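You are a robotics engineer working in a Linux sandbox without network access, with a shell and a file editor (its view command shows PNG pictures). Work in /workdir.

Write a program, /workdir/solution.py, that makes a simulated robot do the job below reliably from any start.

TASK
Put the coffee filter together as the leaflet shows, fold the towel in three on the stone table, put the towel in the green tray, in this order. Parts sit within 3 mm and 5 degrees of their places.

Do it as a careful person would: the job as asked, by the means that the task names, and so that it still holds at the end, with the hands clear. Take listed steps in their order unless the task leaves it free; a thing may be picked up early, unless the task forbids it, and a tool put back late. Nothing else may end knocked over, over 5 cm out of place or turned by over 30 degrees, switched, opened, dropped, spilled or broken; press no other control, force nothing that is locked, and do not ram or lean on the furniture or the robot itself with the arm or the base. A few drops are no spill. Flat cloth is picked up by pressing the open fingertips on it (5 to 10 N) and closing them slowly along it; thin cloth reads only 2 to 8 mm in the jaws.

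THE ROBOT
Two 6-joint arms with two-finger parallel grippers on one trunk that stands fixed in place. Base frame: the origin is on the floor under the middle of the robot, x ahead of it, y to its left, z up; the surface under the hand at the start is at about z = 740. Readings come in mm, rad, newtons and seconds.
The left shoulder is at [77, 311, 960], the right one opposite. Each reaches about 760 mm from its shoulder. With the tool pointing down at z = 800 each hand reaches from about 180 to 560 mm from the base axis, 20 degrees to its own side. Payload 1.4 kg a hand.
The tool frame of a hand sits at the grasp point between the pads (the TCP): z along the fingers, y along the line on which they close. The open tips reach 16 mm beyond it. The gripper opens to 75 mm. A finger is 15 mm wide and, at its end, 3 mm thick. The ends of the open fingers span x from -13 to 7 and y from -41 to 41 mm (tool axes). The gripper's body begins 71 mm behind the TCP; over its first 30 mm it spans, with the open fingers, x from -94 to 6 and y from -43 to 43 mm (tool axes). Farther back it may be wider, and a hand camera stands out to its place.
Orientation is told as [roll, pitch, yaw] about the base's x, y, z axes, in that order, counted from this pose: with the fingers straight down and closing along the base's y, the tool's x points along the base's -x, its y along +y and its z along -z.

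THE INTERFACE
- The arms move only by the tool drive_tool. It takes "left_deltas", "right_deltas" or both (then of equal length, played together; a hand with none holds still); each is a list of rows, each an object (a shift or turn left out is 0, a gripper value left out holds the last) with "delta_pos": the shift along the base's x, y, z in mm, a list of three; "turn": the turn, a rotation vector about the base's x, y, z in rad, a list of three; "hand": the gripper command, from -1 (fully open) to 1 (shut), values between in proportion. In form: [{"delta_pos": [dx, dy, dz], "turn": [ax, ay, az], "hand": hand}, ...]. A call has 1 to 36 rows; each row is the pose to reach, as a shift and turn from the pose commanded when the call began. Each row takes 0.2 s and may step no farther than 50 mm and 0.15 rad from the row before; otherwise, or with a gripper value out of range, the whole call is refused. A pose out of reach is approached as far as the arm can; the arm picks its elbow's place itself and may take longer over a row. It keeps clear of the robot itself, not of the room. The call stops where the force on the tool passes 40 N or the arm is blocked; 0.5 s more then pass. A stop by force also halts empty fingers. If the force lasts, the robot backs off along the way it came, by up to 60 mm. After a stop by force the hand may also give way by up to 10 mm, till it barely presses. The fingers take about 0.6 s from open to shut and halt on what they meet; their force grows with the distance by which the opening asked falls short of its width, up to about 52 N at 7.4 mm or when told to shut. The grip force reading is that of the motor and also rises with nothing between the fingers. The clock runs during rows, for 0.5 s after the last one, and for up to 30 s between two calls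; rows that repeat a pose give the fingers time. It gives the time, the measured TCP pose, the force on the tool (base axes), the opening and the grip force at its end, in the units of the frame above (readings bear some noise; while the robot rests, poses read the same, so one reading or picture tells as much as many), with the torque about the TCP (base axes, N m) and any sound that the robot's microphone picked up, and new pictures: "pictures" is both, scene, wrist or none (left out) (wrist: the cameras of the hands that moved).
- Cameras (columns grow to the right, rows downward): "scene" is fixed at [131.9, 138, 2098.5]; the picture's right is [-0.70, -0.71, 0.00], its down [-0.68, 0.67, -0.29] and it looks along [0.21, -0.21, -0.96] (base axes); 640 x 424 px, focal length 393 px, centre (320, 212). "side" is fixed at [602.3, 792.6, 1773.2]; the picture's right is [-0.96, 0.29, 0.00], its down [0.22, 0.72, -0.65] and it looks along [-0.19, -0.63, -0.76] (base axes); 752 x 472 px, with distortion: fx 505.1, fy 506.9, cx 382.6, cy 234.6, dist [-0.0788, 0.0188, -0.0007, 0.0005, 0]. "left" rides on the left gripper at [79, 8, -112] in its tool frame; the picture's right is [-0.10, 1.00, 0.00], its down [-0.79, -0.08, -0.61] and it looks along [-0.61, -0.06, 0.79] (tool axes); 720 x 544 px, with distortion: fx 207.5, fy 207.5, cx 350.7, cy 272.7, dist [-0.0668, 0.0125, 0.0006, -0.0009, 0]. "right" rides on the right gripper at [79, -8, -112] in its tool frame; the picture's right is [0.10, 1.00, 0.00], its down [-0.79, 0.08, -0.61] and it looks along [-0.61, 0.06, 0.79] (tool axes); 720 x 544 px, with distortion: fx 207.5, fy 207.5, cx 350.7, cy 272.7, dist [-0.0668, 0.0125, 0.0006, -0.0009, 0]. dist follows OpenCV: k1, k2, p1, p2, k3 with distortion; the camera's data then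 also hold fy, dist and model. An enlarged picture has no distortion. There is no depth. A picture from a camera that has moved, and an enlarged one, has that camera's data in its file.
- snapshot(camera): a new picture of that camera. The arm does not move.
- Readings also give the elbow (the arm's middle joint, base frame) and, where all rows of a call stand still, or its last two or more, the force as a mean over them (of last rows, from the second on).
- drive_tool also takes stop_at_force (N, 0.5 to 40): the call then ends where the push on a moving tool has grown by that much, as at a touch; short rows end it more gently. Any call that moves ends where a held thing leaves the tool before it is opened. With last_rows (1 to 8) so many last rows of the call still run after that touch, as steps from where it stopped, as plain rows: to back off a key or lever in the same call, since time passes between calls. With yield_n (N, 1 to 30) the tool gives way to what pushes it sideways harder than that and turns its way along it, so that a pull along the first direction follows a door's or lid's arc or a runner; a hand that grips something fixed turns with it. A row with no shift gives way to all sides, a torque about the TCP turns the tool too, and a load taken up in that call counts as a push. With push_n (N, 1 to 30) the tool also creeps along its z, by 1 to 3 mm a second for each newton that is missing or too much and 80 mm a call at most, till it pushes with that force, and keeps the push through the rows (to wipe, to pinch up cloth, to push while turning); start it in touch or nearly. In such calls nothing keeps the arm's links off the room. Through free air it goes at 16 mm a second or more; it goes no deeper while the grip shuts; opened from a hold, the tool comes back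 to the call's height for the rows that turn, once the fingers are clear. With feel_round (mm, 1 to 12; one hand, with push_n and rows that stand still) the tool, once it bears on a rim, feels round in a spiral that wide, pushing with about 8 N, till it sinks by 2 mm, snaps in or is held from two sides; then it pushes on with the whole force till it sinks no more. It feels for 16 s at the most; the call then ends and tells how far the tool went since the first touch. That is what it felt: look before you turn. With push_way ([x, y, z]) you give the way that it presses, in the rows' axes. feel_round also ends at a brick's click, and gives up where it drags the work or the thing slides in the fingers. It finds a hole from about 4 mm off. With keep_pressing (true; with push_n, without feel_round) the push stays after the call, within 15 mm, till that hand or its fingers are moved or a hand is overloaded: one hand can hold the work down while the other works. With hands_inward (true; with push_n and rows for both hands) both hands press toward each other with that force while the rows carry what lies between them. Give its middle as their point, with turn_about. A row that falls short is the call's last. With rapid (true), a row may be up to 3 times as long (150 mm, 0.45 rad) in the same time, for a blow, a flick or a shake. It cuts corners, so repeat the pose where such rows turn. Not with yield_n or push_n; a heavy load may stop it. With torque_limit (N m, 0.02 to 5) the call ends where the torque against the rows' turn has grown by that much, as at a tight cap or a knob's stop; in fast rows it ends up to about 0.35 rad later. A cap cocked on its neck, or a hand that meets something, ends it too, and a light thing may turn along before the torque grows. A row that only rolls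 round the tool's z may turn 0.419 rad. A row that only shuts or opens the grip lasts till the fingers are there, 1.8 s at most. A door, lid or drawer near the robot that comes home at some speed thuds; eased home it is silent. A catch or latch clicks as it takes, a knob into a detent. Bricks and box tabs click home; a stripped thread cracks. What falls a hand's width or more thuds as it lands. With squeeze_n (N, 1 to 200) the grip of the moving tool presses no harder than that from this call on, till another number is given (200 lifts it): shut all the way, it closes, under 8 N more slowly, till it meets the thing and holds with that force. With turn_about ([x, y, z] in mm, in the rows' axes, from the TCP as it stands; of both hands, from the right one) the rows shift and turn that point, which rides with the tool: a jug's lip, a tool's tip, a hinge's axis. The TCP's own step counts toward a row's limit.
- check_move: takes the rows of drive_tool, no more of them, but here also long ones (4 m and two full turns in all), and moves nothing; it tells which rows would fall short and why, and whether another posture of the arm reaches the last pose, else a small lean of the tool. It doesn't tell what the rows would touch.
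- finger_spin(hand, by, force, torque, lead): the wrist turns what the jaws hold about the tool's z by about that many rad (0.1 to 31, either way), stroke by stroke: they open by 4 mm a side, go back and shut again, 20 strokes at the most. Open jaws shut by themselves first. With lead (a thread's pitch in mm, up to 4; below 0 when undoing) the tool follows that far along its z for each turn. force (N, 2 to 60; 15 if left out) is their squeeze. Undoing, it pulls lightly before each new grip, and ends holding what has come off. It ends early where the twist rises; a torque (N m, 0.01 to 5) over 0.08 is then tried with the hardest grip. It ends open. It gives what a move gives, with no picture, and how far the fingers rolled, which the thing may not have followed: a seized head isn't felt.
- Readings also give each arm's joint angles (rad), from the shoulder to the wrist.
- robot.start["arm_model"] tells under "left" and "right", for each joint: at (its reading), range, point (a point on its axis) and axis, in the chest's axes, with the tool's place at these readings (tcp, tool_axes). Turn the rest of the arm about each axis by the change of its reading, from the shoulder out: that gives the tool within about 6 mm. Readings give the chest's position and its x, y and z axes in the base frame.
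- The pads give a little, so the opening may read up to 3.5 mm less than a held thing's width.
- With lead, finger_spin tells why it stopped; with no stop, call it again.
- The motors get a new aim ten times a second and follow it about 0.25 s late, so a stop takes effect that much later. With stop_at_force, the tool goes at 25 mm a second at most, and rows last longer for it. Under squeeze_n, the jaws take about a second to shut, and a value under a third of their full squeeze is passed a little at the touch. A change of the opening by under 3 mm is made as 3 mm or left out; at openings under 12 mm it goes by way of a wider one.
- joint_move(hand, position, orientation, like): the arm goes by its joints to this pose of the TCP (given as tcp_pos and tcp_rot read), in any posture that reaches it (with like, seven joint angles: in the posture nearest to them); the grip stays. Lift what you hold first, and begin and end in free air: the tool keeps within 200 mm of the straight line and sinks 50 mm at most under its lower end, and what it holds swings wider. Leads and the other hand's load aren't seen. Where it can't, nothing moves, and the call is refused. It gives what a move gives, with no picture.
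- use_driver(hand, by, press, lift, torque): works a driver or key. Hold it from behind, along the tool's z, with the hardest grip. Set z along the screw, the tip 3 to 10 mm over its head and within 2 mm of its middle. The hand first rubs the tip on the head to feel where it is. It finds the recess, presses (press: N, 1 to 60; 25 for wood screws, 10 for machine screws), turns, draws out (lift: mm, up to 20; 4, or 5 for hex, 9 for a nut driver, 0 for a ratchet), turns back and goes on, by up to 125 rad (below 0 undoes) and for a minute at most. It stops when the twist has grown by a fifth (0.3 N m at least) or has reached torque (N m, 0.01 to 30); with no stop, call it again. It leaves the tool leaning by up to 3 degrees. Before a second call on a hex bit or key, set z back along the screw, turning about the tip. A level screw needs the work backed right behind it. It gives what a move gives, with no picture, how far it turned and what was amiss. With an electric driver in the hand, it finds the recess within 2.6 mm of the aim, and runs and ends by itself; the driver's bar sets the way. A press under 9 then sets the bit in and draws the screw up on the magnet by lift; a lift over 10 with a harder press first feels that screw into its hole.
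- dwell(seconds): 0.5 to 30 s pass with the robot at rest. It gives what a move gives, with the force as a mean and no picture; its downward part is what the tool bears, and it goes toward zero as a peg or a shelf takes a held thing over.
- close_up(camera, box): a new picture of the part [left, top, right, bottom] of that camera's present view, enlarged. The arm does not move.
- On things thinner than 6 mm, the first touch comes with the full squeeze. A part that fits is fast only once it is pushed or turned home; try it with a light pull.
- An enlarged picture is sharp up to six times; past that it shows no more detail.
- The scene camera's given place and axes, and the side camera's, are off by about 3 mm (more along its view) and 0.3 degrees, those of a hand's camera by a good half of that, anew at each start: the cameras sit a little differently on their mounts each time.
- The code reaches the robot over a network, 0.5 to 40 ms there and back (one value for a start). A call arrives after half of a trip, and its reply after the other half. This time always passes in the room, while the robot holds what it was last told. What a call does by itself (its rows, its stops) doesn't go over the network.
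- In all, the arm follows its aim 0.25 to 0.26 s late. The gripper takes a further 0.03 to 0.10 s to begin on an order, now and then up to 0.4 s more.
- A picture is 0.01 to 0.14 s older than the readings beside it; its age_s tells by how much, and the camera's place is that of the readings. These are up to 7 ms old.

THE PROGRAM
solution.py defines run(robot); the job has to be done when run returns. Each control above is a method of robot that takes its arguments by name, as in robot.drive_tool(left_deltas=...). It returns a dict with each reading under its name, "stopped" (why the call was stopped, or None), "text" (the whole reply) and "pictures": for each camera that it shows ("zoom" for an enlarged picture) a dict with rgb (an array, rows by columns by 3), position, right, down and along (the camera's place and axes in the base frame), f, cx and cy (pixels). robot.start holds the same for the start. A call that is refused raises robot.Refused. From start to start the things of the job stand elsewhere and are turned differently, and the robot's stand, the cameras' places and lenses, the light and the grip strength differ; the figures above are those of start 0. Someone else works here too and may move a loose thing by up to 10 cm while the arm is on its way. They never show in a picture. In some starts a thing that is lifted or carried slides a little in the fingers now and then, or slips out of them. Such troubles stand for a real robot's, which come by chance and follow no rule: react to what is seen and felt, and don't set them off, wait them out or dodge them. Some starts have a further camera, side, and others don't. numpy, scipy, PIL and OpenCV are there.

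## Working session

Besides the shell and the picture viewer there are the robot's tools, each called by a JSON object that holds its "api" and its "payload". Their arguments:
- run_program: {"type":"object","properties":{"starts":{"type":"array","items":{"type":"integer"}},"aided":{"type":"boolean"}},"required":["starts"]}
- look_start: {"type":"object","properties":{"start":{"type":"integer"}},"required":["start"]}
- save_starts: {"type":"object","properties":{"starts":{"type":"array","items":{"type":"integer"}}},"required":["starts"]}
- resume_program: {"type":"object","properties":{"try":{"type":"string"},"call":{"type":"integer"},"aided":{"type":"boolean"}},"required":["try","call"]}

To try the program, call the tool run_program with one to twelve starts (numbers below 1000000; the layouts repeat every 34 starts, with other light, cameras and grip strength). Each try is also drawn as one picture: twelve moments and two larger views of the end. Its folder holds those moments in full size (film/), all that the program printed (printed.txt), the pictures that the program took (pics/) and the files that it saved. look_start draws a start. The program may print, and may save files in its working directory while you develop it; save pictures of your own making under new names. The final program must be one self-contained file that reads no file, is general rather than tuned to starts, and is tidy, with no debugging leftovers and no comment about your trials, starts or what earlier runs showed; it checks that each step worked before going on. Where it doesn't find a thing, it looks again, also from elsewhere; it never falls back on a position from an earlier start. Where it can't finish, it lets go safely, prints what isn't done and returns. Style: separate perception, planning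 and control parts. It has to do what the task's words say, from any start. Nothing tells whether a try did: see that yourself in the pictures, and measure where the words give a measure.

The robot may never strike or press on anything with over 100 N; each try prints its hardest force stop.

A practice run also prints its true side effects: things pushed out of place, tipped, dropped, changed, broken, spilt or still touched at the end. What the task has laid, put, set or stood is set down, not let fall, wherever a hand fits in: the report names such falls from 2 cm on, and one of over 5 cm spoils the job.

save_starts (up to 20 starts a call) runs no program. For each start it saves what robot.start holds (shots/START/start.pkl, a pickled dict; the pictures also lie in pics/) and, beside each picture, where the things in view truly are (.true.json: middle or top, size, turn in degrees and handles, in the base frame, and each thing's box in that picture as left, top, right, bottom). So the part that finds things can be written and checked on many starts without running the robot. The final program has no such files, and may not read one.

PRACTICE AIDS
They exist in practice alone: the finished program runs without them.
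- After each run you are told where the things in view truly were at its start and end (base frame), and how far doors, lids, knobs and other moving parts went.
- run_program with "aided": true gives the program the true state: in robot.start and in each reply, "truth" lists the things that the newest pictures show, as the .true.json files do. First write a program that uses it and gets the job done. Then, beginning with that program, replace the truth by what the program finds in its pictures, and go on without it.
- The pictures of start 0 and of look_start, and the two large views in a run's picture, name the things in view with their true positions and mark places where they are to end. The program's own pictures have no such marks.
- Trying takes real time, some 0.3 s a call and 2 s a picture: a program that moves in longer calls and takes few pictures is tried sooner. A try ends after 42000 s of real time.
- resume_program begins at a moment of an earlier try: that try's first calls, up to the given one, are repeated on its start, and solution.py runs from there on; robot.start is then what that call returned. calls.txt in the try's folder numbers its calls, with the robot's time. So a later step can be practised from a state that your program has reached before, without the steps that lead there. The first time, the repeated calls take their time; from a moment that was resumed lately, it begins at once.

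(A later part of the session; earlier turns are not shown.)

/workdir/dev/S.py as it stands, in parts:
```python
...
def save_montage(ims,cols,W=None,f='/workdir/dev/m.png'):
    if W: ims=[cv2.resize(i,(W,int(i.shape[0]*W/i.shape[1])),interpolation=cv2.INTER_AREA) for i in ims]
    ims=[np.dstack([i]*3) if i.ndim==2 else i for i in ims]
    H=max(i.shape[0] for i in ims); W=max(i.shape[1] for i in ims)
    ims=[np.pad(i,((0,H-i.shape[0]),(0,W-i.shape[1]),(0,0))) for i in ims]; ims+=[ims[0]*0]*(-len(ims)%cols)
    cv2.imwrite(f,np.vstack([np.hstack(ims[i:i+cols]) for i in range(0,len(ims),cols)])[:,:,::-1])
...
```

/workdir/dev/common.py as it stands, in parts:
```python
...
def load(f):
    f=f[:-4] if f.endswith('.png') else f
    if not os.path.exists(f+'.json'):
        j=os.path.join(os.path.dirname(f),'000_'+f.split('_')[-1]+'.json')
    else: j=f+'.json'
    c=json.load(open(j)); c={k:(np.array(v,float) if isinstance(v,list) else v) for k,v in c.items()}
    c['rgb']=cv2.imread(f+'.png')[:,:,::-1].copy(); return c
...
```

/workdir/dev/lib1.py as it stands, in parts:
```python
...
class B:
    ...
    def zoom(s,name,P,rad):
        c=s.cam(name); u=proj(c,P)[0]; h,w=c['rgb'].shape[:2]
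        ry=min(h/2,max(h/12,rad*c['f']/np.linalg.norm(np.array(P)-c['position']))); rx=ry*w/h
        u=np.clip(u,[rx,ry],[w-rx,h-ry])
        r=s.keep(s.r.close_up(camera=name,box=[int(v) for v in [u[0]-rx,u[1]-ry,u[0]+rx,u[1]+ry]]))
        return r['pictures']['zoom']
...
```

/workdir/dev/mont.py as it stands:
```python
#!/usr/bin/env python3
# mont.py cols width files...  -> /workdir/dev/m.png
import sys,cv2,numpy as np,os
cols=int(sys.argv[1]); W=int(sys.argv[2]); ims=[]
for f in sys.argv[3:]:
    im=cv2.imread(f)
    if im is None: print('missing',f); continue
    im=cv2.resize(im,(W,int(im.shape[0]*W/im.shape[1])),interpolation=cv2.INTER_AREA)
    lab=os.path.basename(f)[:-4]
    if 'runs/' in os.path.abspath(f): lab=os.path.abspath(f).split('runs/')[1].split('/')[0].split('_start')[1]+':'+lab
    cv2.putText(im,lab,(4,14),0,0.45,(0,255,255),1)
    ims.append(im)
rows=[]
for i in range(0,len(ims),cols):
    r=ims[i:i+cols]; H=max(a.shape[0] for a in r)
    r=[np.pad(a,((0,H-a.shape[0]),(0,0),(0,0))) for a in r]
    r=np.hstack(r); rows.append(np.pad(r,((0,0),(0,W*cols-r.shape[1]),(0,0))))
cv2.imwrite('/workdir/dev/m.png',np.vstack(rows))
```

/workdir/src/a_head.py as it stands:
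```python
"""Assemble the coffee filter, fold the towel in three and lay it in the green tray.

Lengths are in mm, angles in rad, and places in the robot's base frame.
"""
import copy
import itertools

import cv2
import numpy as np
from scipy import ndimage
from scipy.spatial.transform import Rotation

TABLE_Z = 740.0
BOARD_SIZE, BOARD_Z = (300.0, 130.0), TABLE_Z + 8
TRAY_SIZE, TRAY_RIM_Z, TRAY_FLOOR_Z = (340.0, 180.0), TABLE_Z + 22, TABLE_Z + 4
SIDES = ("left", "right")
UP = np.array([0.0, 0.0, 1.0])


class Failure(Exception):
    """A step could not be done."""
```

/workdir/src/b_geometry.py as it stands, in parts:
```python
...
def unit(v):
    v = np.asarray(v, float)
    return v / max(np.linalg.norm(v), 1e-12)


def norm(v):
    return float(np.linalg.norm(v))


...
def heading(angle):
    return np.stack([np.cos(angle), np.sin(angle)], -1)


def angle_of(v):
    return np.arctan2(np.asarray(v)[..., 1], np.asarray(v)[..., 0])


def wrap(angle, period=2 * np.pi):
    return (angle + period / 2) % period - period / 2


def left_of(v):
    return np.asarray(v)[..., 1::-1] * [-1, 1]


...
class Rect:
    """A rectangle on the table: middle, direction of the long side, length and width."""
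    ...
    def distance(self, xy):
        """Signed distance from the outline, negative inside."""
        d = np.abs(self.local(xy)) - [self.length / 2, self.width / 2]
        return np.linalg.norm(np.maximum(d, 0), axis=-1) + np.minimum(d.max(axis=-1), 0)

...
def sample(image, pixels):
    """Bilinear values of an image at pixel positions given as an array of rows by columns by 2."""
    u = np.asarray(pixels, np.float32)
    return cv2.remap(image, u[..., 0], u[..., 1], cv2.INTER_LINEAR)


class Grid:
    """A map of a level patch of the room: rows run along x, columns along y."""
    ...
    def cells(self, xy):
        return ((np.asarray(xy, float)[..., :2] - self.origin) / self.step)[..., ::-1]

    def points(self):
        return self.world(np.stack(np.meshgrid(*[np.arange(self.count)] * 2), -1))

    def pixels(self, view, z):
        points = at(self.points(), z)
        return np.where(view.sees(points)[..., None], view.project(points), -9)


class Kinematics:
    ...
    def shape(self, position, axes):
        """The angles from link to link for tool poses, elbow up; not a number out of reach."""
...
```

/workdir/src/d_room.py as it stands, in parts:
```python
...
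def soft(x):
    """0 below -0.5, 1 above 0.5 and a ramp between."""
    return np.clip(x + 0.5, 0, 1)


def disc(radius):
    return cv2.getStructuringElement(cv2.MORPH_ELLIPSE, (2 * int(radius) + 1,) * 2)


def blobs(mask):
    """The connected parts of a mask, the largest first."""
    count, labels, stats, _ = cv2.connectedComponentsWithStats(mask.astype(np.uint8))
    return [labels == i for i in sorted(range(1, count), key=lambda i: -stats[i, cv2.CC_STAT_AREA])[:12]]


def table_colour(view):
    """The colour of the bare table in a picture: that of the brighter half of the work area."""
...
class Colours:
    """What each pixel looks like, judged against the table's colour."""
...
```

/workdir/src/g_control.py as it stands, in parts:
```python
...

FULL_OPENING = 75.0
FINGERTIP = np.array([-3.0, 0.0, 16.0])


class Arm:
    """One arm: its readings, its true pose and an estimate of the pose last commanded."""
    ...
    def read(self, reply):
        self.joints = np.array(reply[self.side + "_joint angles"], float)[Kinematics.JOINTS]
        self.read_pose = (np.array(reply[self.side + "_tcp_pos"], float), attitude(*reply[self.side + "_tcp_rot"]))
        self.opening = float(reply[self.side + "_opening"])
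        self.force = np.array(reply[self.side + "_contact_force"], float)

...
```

View /workdir/dev/m.png

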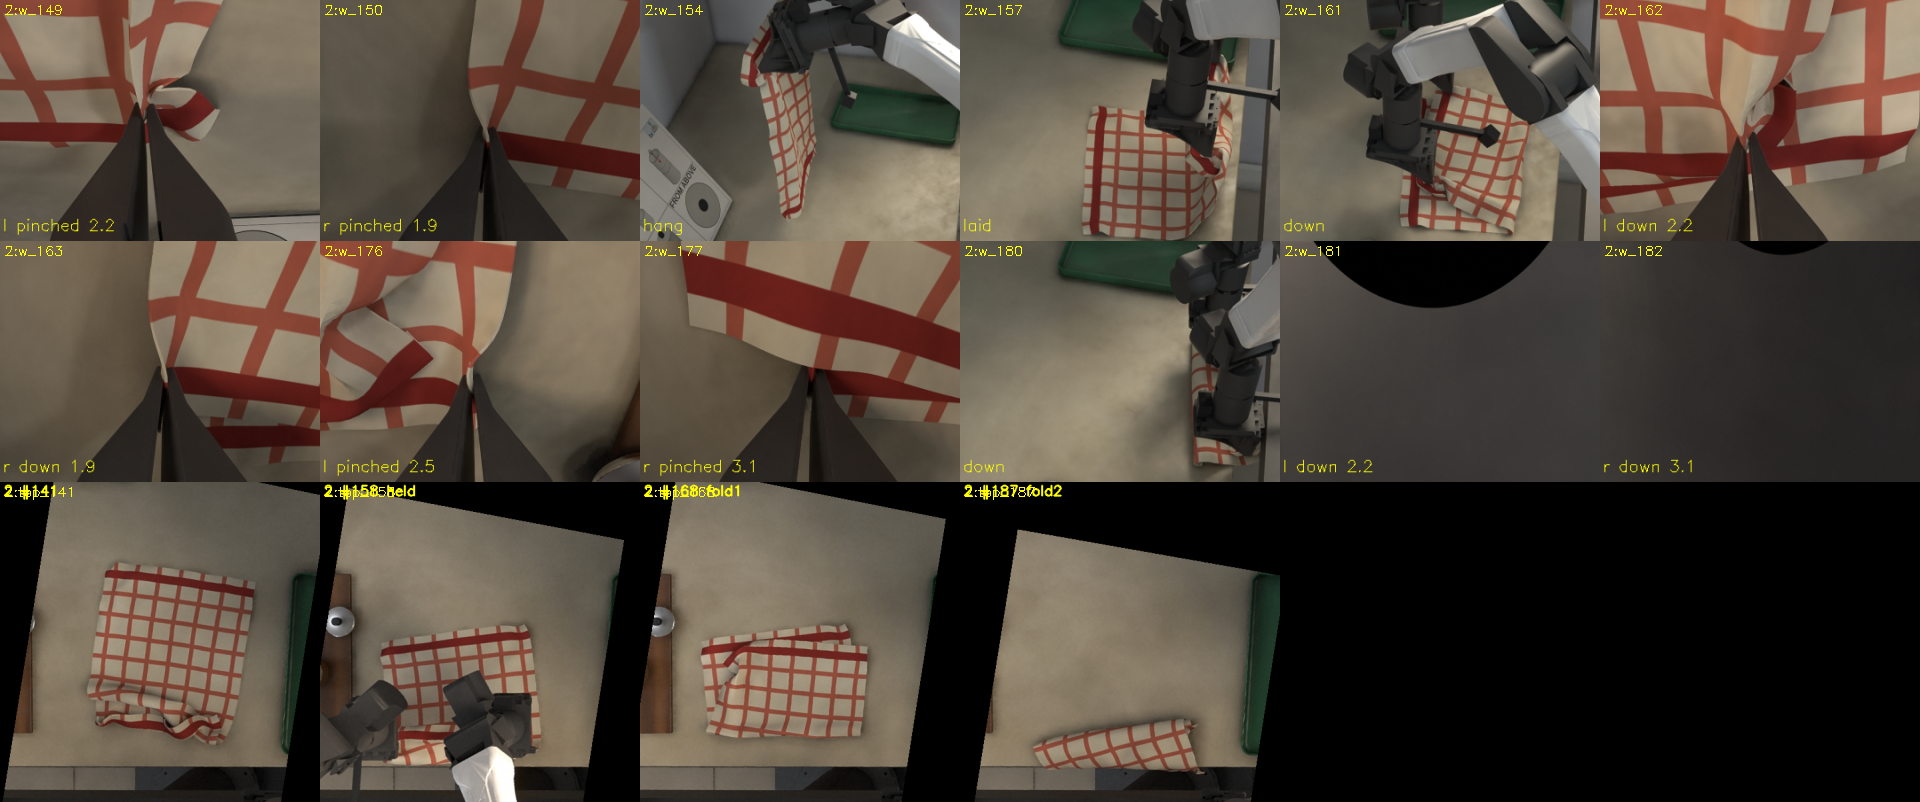

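```bash
cd /workdir; grep -E "^#" runs/015_start2/log.txt | sed -E 's/F\[[^]]*\]//g; s/\{[^}]*\}//' | cut -c1-260 | head -14; ls runs/015_start2/film; python3 dev/mont.py 3 640 $(ls runs/015_start2/pics/*zoom.png | sed -n '4,5p') runs/015_start2/top_168.png
```

```text
#142 t=238/5 l[14] [536.7, 19.9, 886.6]  op 45.9 r[14] [530.9, -223.7, 887.8]  op 45.6 
#143 t=239/6 l[3] [536.9, 21.0, 791.8]  op 45.9 r[3] [520.9, -223.1, 795.4]  op 45.6 
#144 t=240/7 l[3] [541.4, 16.0, 768.5]  op 45.9 r[3] [533.6, -224.2, 768.5]  op 45.6 
#145 t=241/8 l[1] [538.8, 17.5, 768.1]  op 45.9 r[1] [527.3, -223.7, 769.1]  op 45.6 
#146 t=244/18 l[10] [540.0, 17.9, 758.1]  op 17.7 r[10] [525.4, -218.8, 757.5]  op 19.5  stopped in row 7 (right hand): the held thing left the tool; the commanded pose is now the measured one
#147 t=247/32 l[2] [542.5, 11.5, 756.2]  op 2.2 r[2] [525.1, -215.5, 756.3]  op 1.9 
#151 t=251/54 l[15] [584.9, 56.5, 1164.4]  op 2.2 r[15] [587.1, -166.5, 1171.0]  op 1.9 
#155 t=257/76 l[17] [255.4, 51.7, 886.3]  op 2.2 r[17] [257.0, -162.9, 883.2]  op 1.9 
#159 t=260/90 l[8] [400.3, 49.5, 772.8]  op 2.2 r[8] [397.5, -167.6, 768.9]  op 1.9 
#164 t=262/101 l[2] [400.7, 48.9, 772.5]  op 40.0 r[2] [398.6, -168.4, 767.2]  op 40.0 
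#165 t=264/102 l[4] [400.1, 50.2, 882.8]  op 40.0 r[4] [398.8, -166.5, 877.8]  op 40.0 
#166 t=266/104 l[10] [171.6, 327.2, 1035.0]  op 40.0 r[10] [177.9, -326.4, 1031.5]  op 40.0 
#169 t=268/106 l[1] [168.2, 325.4, 1035.2]  op 40.0 
#170 t=271/108 l[11] [412.1, 113.9, 889.6]  op 46.2 r[11] [445.3, -134.9, 887.8]  op 45.9 
00_232s.png
01_232s.png
02_247s.png
03_247s.png
04_260s.png
05_260s.png
06_274s.png
07_274s.png
08_290s.png
09_290s.png
10_292s.png
11_292s.png
```

View /workdir/dev/m.png

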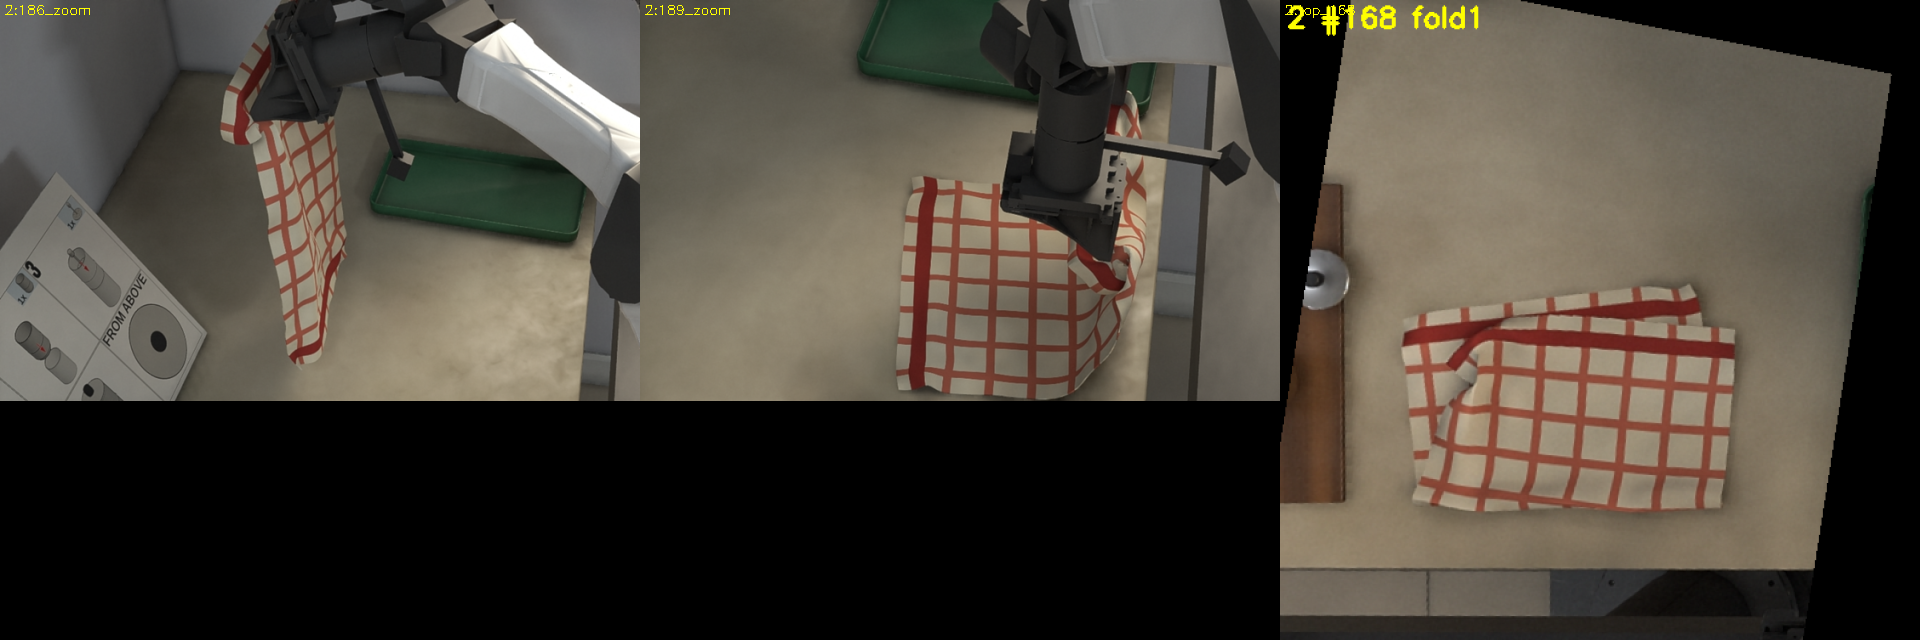

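```bash
cd /workdir
cd dev; cat > t4.py <<'E'
from S import *
ims=[]
for f in ('012_start2/look_080','012_start4/look_091','012_start24/look_065','012_start28/look_066','011_start3/look_062','011_start23/look_061'):
    fs=glob.glob(f'../runs/{f}.pkl') or sorted(glob.glob(f'../runs/{f[:-4]}*.pkl'))[1:]
    z,t,sl,off=pickle.load(open(fs[0],'rb')); g=Grid(t['centre'],200,1.25); px=g.pixels(z,743); c=Colours(z,blur=1.0)
    r=sample(c.red,px); l=sample(c.light,px); 
    print(f,np.histogram(r[r>.3],np.arange(.3,2.01,.1))[0]//100,table_colour(z))
    ims.append(np.vstack([sample(z.rgb,px),cv2.applyColorMap(np.clip(r*140,0,255).astype(np.uint8),cv2.COLORMAP_TURBO)[...,::-1],np.dstack([np.clip(128+l*300,0,255).astype(np.uint8)]*3)]))
save_montage(ims,6)
E
python3 t4.py
```

```text
012_start2/look_080 [24 37 35  2  3  3 18  6  0  0  0  0  0  0  0  0  0] [116. 105.  89.]
012_start4/look_091 [21 28 51  2  1  1  4 12  0  0  0  0  0  0  0  0  0] [93. 92. 86.]
012_start24/look_065 [28 11 16  2  1  1  4  8  0  0  0  0  0  0  0  0  0] [106.  92.  76.]
012_start28/look_066 [ 9 12 13  1  1  2 11  3  0  0  0  0  0  0  0  0  0] [115. 105.  91.]
011_start3/look_062 [13 23 20  1  0  1  5  1  0  0  0  0  0  0  0  0  0] [110.5 105.   99. ]
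011_start23/look_061 [ 9 12  8  1  1  1  7  2  0  0  0  0  0  0  0  0  0] [111. 103.  91.]
```

View /workdir/dev/m.png

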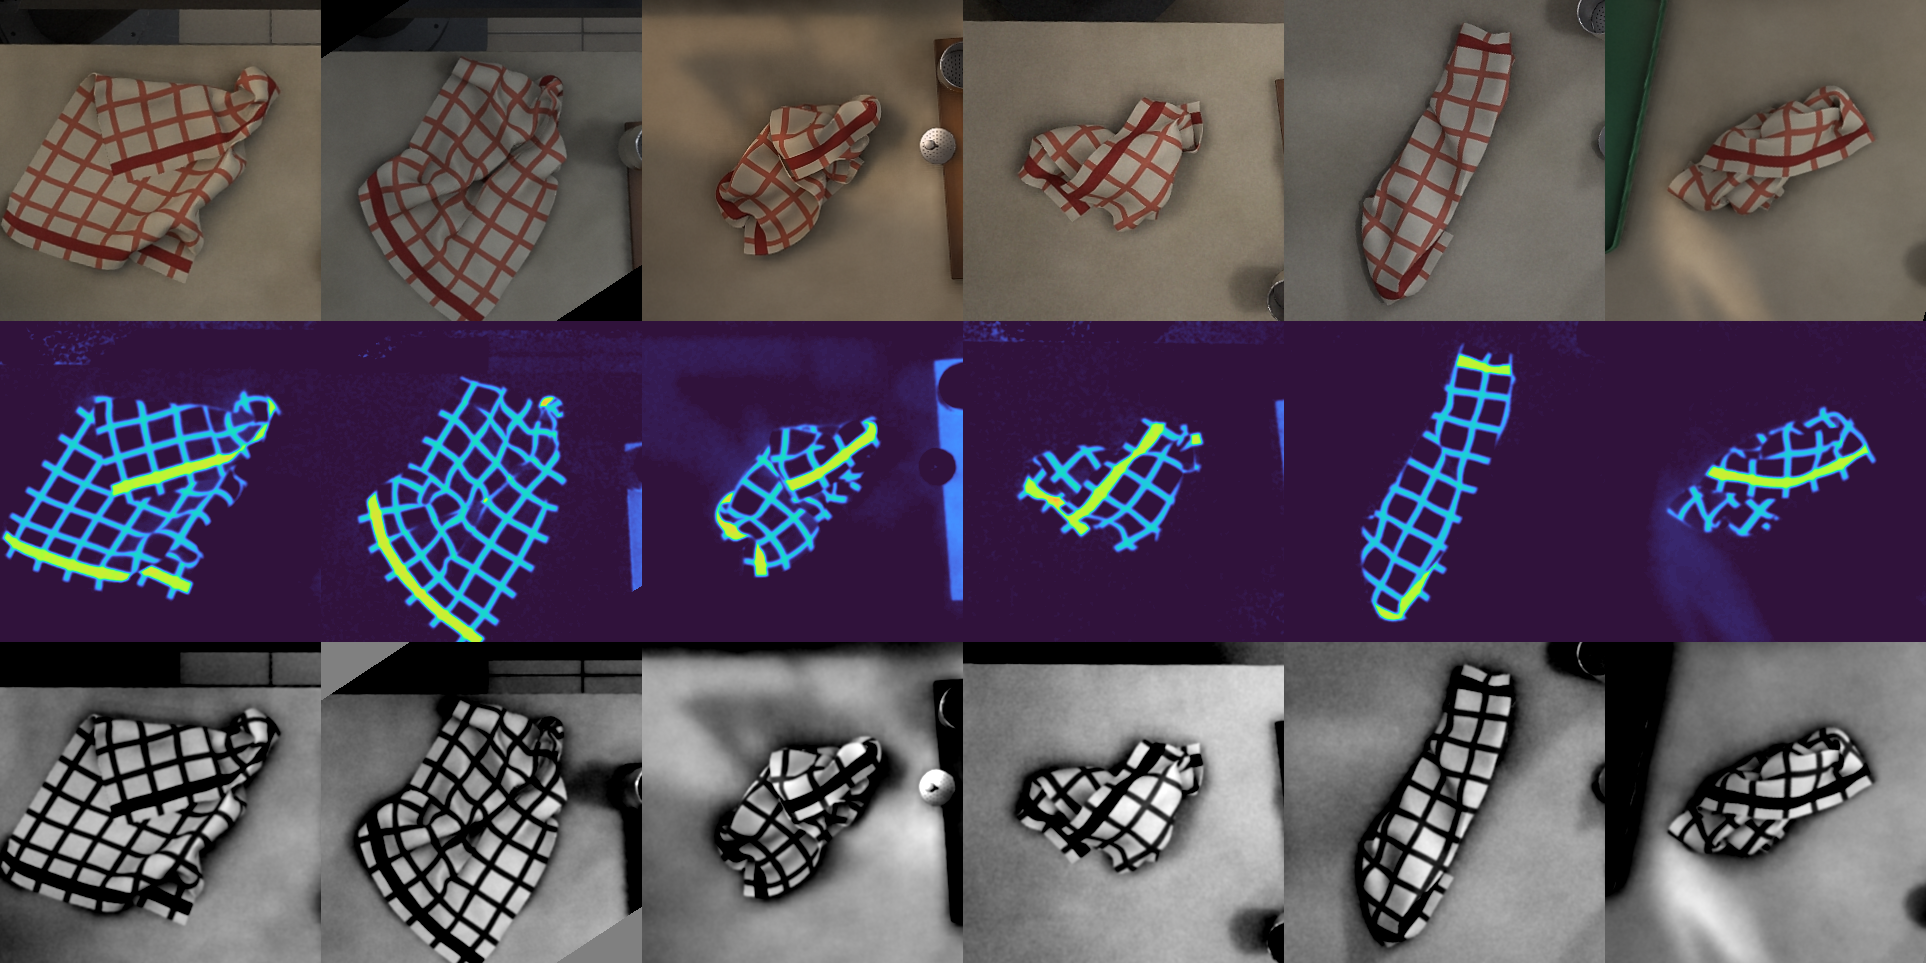

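```bash
cd /workdir; python3 - <<'E'
import glob,json,cv2,numpy as np
ims=[]
for s in (2,4,24,28):
    for f in sorted(glob.glob(f'runs/012_start{s}/pics/*zoom.png')):
        c=json.load(open(f[:-4]+'.json'))
        if c['position'][2]<2000:
            im=cv2.resize(cv2.imread(f),(564,354),interpolation=cv2.INTER_AREA)[:,90:474].copy(); cv2.putText(im,str(s),(3,20),0,.7,(0,255,255),2); ims.append(im)
ims+=[ims[0]*0]*(-len(ims)%5); cv2.imwrite('dev/m.png',np.vstack([np.hstack(ims[i:i+5]) for i in range(0,len(ims),5)]))
E
grep -hE "^#5[5-9] " runs/012_start24/log.txt runs/012_start28/log.txt | cut -c1-100
```

```text
#55 t=66/110 l[10] [357.0, 2.3, 759.1] F[-3.3, 2.7, 9.2] op 7.3 {'push_n': 7.0, 'push_way': [0, 0, -
#56 t=68/120 l[4] [364.4, -13.0, 813.2] F[0.7, -0.5, -2.0] op 6.3 
#57 t=72/141 l[17] [517.8, -97.9, 1193.0] F[-2.6, 3.5, -3.3] op 6.3 
#55 t=69/129 l[10] [363.8, 74.6, 760.2] F[0.5, 0.7, 4.4] op 13.0 {'push_n': 7.0, 'push_way': [0, 0, 
#56 t=71/148 l[2] [363.6, 75.2, 759.4] F[-1.9, 1.5, 8.7] op 1.4 {'push_n': 7.0, 'push_way': [0, 0, -
#57 t=72/156 l[3] [367.2, 67.0, 815.3] F[0.5, -0.8, -1.3] op 1.2 
#58 t=76/174 l[16] [515.7, -68.5, 1193.5] F[-2.0, 3.7, -2.7] op 1.2 
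```

View /workdir/dev/m.png

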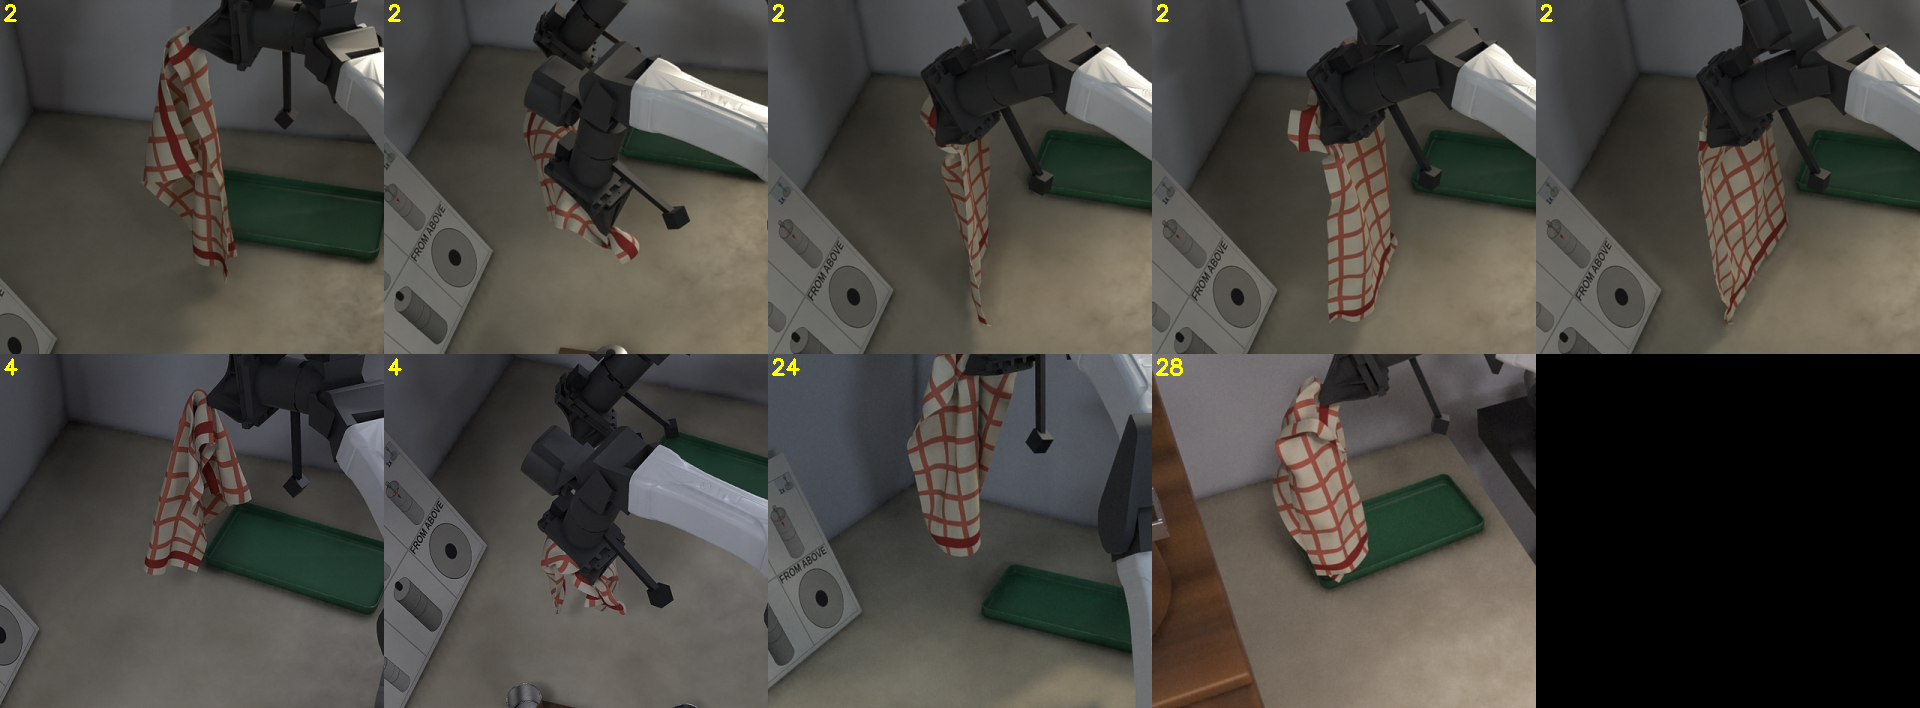

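```bash
cd /workdir; python3 - <<'E'
s=open('src/a_head.py').read()
s=s.replace('SIDES = (','TOWEL_LENGTH, TOWEL_WIDTH = 420.0, 280.0\nFULL_OPENING, FINGERTIP = 75.0, np.array([-3.0, 0.0, 16.0])\nSIDES = (')
open('src/a_head.py','w').write(s)
s=open('src/g_control.py').read()
s=s.replace('''FULL_OPENING = 75.0
FINGERTIP = np.array([-3.0, 0.0, 16.0])


''','')
open('src/g_control.py','w').write(s)
E
cat > src/e_towel.py <<'E'


# ======================================================================== perception: the towel

STRIPE_INSET = 21.5


def towel_pattern(a, b):
    """The towel's redness a mm in from a long edge and b mm in from a short one."""
    lines = np.maximum(soft((4 - abs(wrap(a - 20, 40))) / 4), soft((4 - abs(wrap(b - 52, 40))) / 4) * (b > 30))
    stripe = soft((7.5 - abs(b - STRIPE_INSET)) / 4)
    return np.maximum(0.52 * lines, stripe) * soft(a / 4) * soft(b / 4)


def steps_from(mask, cell):
    """For each cell of a mask, the length in cells of the way to it from one of them."""
    steps, reached = np.zeros(mask.shape), np.zeros(mask.shape, np.uint8)
    reached[cell] = 1
    kernels = [cv2.getStructuringElement(shape, (3, 3)) for shape in (cv2.MORPH_CROSS, cv2.MORPH_RECT)]
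    for count in itertools.count(1):
        grown = cv2.dilate(reached, kernels[count % 2]) & mask
        if np.array_equal(grown, reached):
            return steps
        steps[grown > reached], reached = count, grown


class Edge:
    """A place on the towel's outline or at the end of a stripe, with the way out of the cloth there."""

    def __init__(self, point, outward, corner=0.0, body=None, stripe=None):
        self.point, self.outward = np.array(point, float), unit(outward)
        self.corner, self.body, self.stripe = corner, body, stripe
        self.bare = 1.0


class Cloth:
    """The towel as a picture shows it, mapped onto the table."""

    def __init__(self, view, middle, half, ignore, table=None):
        self.grid = Grid(middle, half, 1.5)
        colours = Colours(view, table, 1.0)
        pixels = self.grid.pixels(view, TABLE_Z + 2)
        red = sample((colours.red + 0.4 * colours.blue) * soft((colours.relative[..., 0] - 0.25) / 0.15), pixels)
        wood = cv2.dilate(cv2.morphologyEx((red > 0.14).astype(np.uint8), cv2.MORPH_OPEN, disc(15)), disc(4))
        self.red = np.where(wood | ignore(self.grid.points()), 0, red).astype(np.float32)
        self.seen = (pixels[..., 0] >= 0) & (wood == 0)
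        lines = cv2.morphologyEx((self.red > 0.3).astype(np.uint8), cv2.MORPH_OPEN, np.ones((2, 2), np.uint8))
        closed = cv2.morphologyEx(np.pad(lines, 25), cv2.MORPH_CLOSE, disc(19))[25:-25, 25:-25]
        self.mask = ndimage.binary_fill_holes(max(blobs(closed) + [closed < 0], key=lambda b: self.red[b].sum()))
        self.area = self.mask.sum() * self.grid.step ** 2
        self.points = self.grid.points()[self.mask]
        self.ends, self.tips = [], []
        if self.area > 3000:
            self.middle = self.points.mean(axis=0)
            self.ends, self.tips = self.stripe_ends(), self.outline_tips()
            for edge in self.ends:
                beyond = edge.point + np.outer([10, 16, 22], edge.outward)
                edge.bare = 1 - float(self.values(self.mask, beyond).mean())

    def values(self, image, xy):
        xy = np.asarray(xy, float)
        return sample(image.astype(np.float32), self.grid.cells(xy.reshape(-1, xy.shape[-2], 2))).reshape(xy.shape[:-1])

    def stripes(self):
        """The middle line of each visible piece of the dark stripes."""
        dark = cv2.morphologyEx((self.mask & (self.red > 0.76)).astype(np.uint8), cv2.MORPH_OPEN, disc(1))
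        for piece in blobs(dark):
            window = ndimage.find_objects(piece.astype(int))[0]
            mask, xy = piece[window].astype(np.uint8), self.grid.points()[window]
            if mask.sum() * self.grid.step ** 2 < 220:
                break
            steps = steps_from(mask, tuple(np.argwhere(mask)[0]))
            steps = steps_from(mask, np.unravel_index(steps.argmax(), steps.shape)) // 4
            line = np.array([xy[(steps == k) & (mask > 0)].mean(axis=0) for k in range(int(steps.max()) + 1)])
            if len(line) >= 6:
                yield line[2:-2]
            else:
                middle = xy[mask > 0].mean(axis=0)
                yield middle + np.outer([-1, 1], np.linalg.svd(xy[mask > 0] - middle, full_matrices=False)[2][0])

    def stripe_ends(self):
        ends = []
        for line in self.stripes():
            pair = []
            for path in (line, line[::-1]):
                outward = unit(path[0] - path[min(5, len(path) - 1)])
                ray = path[0] + np.outer(np.arange(0, 30, 0.5), outward)
                pair.append(self.corner_at(ray[np.argmax(self.values(self.red, ray) < 0.55)], outward))
            way = np.r_[[pair[0].point], line[1:-1:2], [pair[1].point]]
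            pair[0].stripe = pair[1].stripe = float(np.linalg.norm(np.diff(way, axis=0), axis=1).sum())
            pair[0].partner, pair[1].partner = pair[::-1]
            ends += pair
        return ends

    def corner_at(self, point, outward):
        """A stripe's end, with how well the pattern there fits that of a corner of the towel."""
        a, b = (v.ravel() for v in np.meshgrid(np.arange(3.0, 70, 2), np.r_[3:11:2, 33:66:2]))
        pattern = towel_pattern(a, b)
        pattern = unit(pattern - pattern.mean())
        poses = list(itertools.product((1, -1), np.arange(-0.2, 0.21, 0.05), (-4, -2, 0, 2, 4), (-2, 0, 2)))
        hand, turn, inward, aside = np.array(poses, float).T[..., None]
        out = heading(angle_of(outward) + turn)
        xy = point - out * (a + inward)[..., None] + left_of(out) * (hand * (b - STRIPE_INSET + aside))[..., None]
        red = np.minimum(self.values(self.red, xy), 0.6)
        red -= red.mean(axis=1, keepdims=True)
        scores = red @ pattern / (np.linalg.norm(red, axis=1) + 0.2)
        best = scores.argmax()
        return Edge(point, outward, float(scores[best]), left_of(outward) * hand[best, 0])

    def outline_tips(self):
        """The places that stand out farthest, all round."""
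        tips = []
        for direction in heading(np.arange(16) * np.pi / 8):
            reach = self.points @ direction
            tip = self.points[reach > reach.max() - 3].mean(axis=0)
            if all(norm(tip - other.point) > 35 for other in tips):
                near = self.points[np.linalg.norm(self.points - tip, axis=1) < 40]
                tips.append(Edge(tip, tip - near.mean(axis=0)))
        return tips
E
cat > dev/vis.py <<'E'
def draw_cloth(c,view,tag='',size=None):
    im=np.clip(sample(view.rgb,c.grid.pixels(view,742))*1.4,0,255).astype(np.uint8); n=c.grid.count
    cv2.drawContours(im,cv2.findContours(c.mask.astype(np.uint8),cv2.RETR_EXTERNAL,cv2.CHAIN_APPROX_NONE)[0],-1,(0,255,255),1); im=im[::-1,::-1].copy()
    P=lambda p:tuple(int(round(n-1-a)) for a in c.grid.cells(p))
    for e in c.tips: cv2.line(im,P(e.point),P(e.point+e.outward*12),(0,0,255),2)
    for e in c.ends:
        col=(0,255,0) if e.corner>.6 else (255,255,0); cv2.line(im,P(e.point),P(e.point+e.outward*15),col,2); cv2.line(im,P(e.point),P(e.point+e.body*25),col,1)
        cv2.putText(im,'%d/%d%s'%(e.corner*100,e.stripe,'' if e.bare>.5 else 'c'),P(e.point+e.outward*25+[0,30]),0,.42,col,1)
    cv2.putText(im,'%s A%.2f'%(tag,c.area/420/280),(4,18),0,.6,(255,255,255),2)
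    return im,P
E
cd dev; cat > t5.py <<'E'
from S import *
exec(open('vis.py').read())
ims=[]
for f in sorted(glob.glob('../runs/012_start2/look*')+glob.glob('../runs/012_start4/look*')[:4]+glob.glob('../runs/015_start2/look*')[1:]+glob.glob('../runs/011_start*/look_0[56][012]*')[:6]):
    z,t,sl,off=pickle.load(open(f,'rb')); b=Rect(sl['board'][:2],sl['board'][2],*BOARD_SIZE); t0=time.time()
    c=Cloth(z,t['centre'],240,lambda xy:b.distance(xy)<8); ims.append(draw_cloth(c,z,f[8:-4].replace('start','').replace('/look',''))[0])
print(time.time()-t0); save_montage(ims[:18],6)
E
python3 t5.py
```

```text
0.07391834259033203
```

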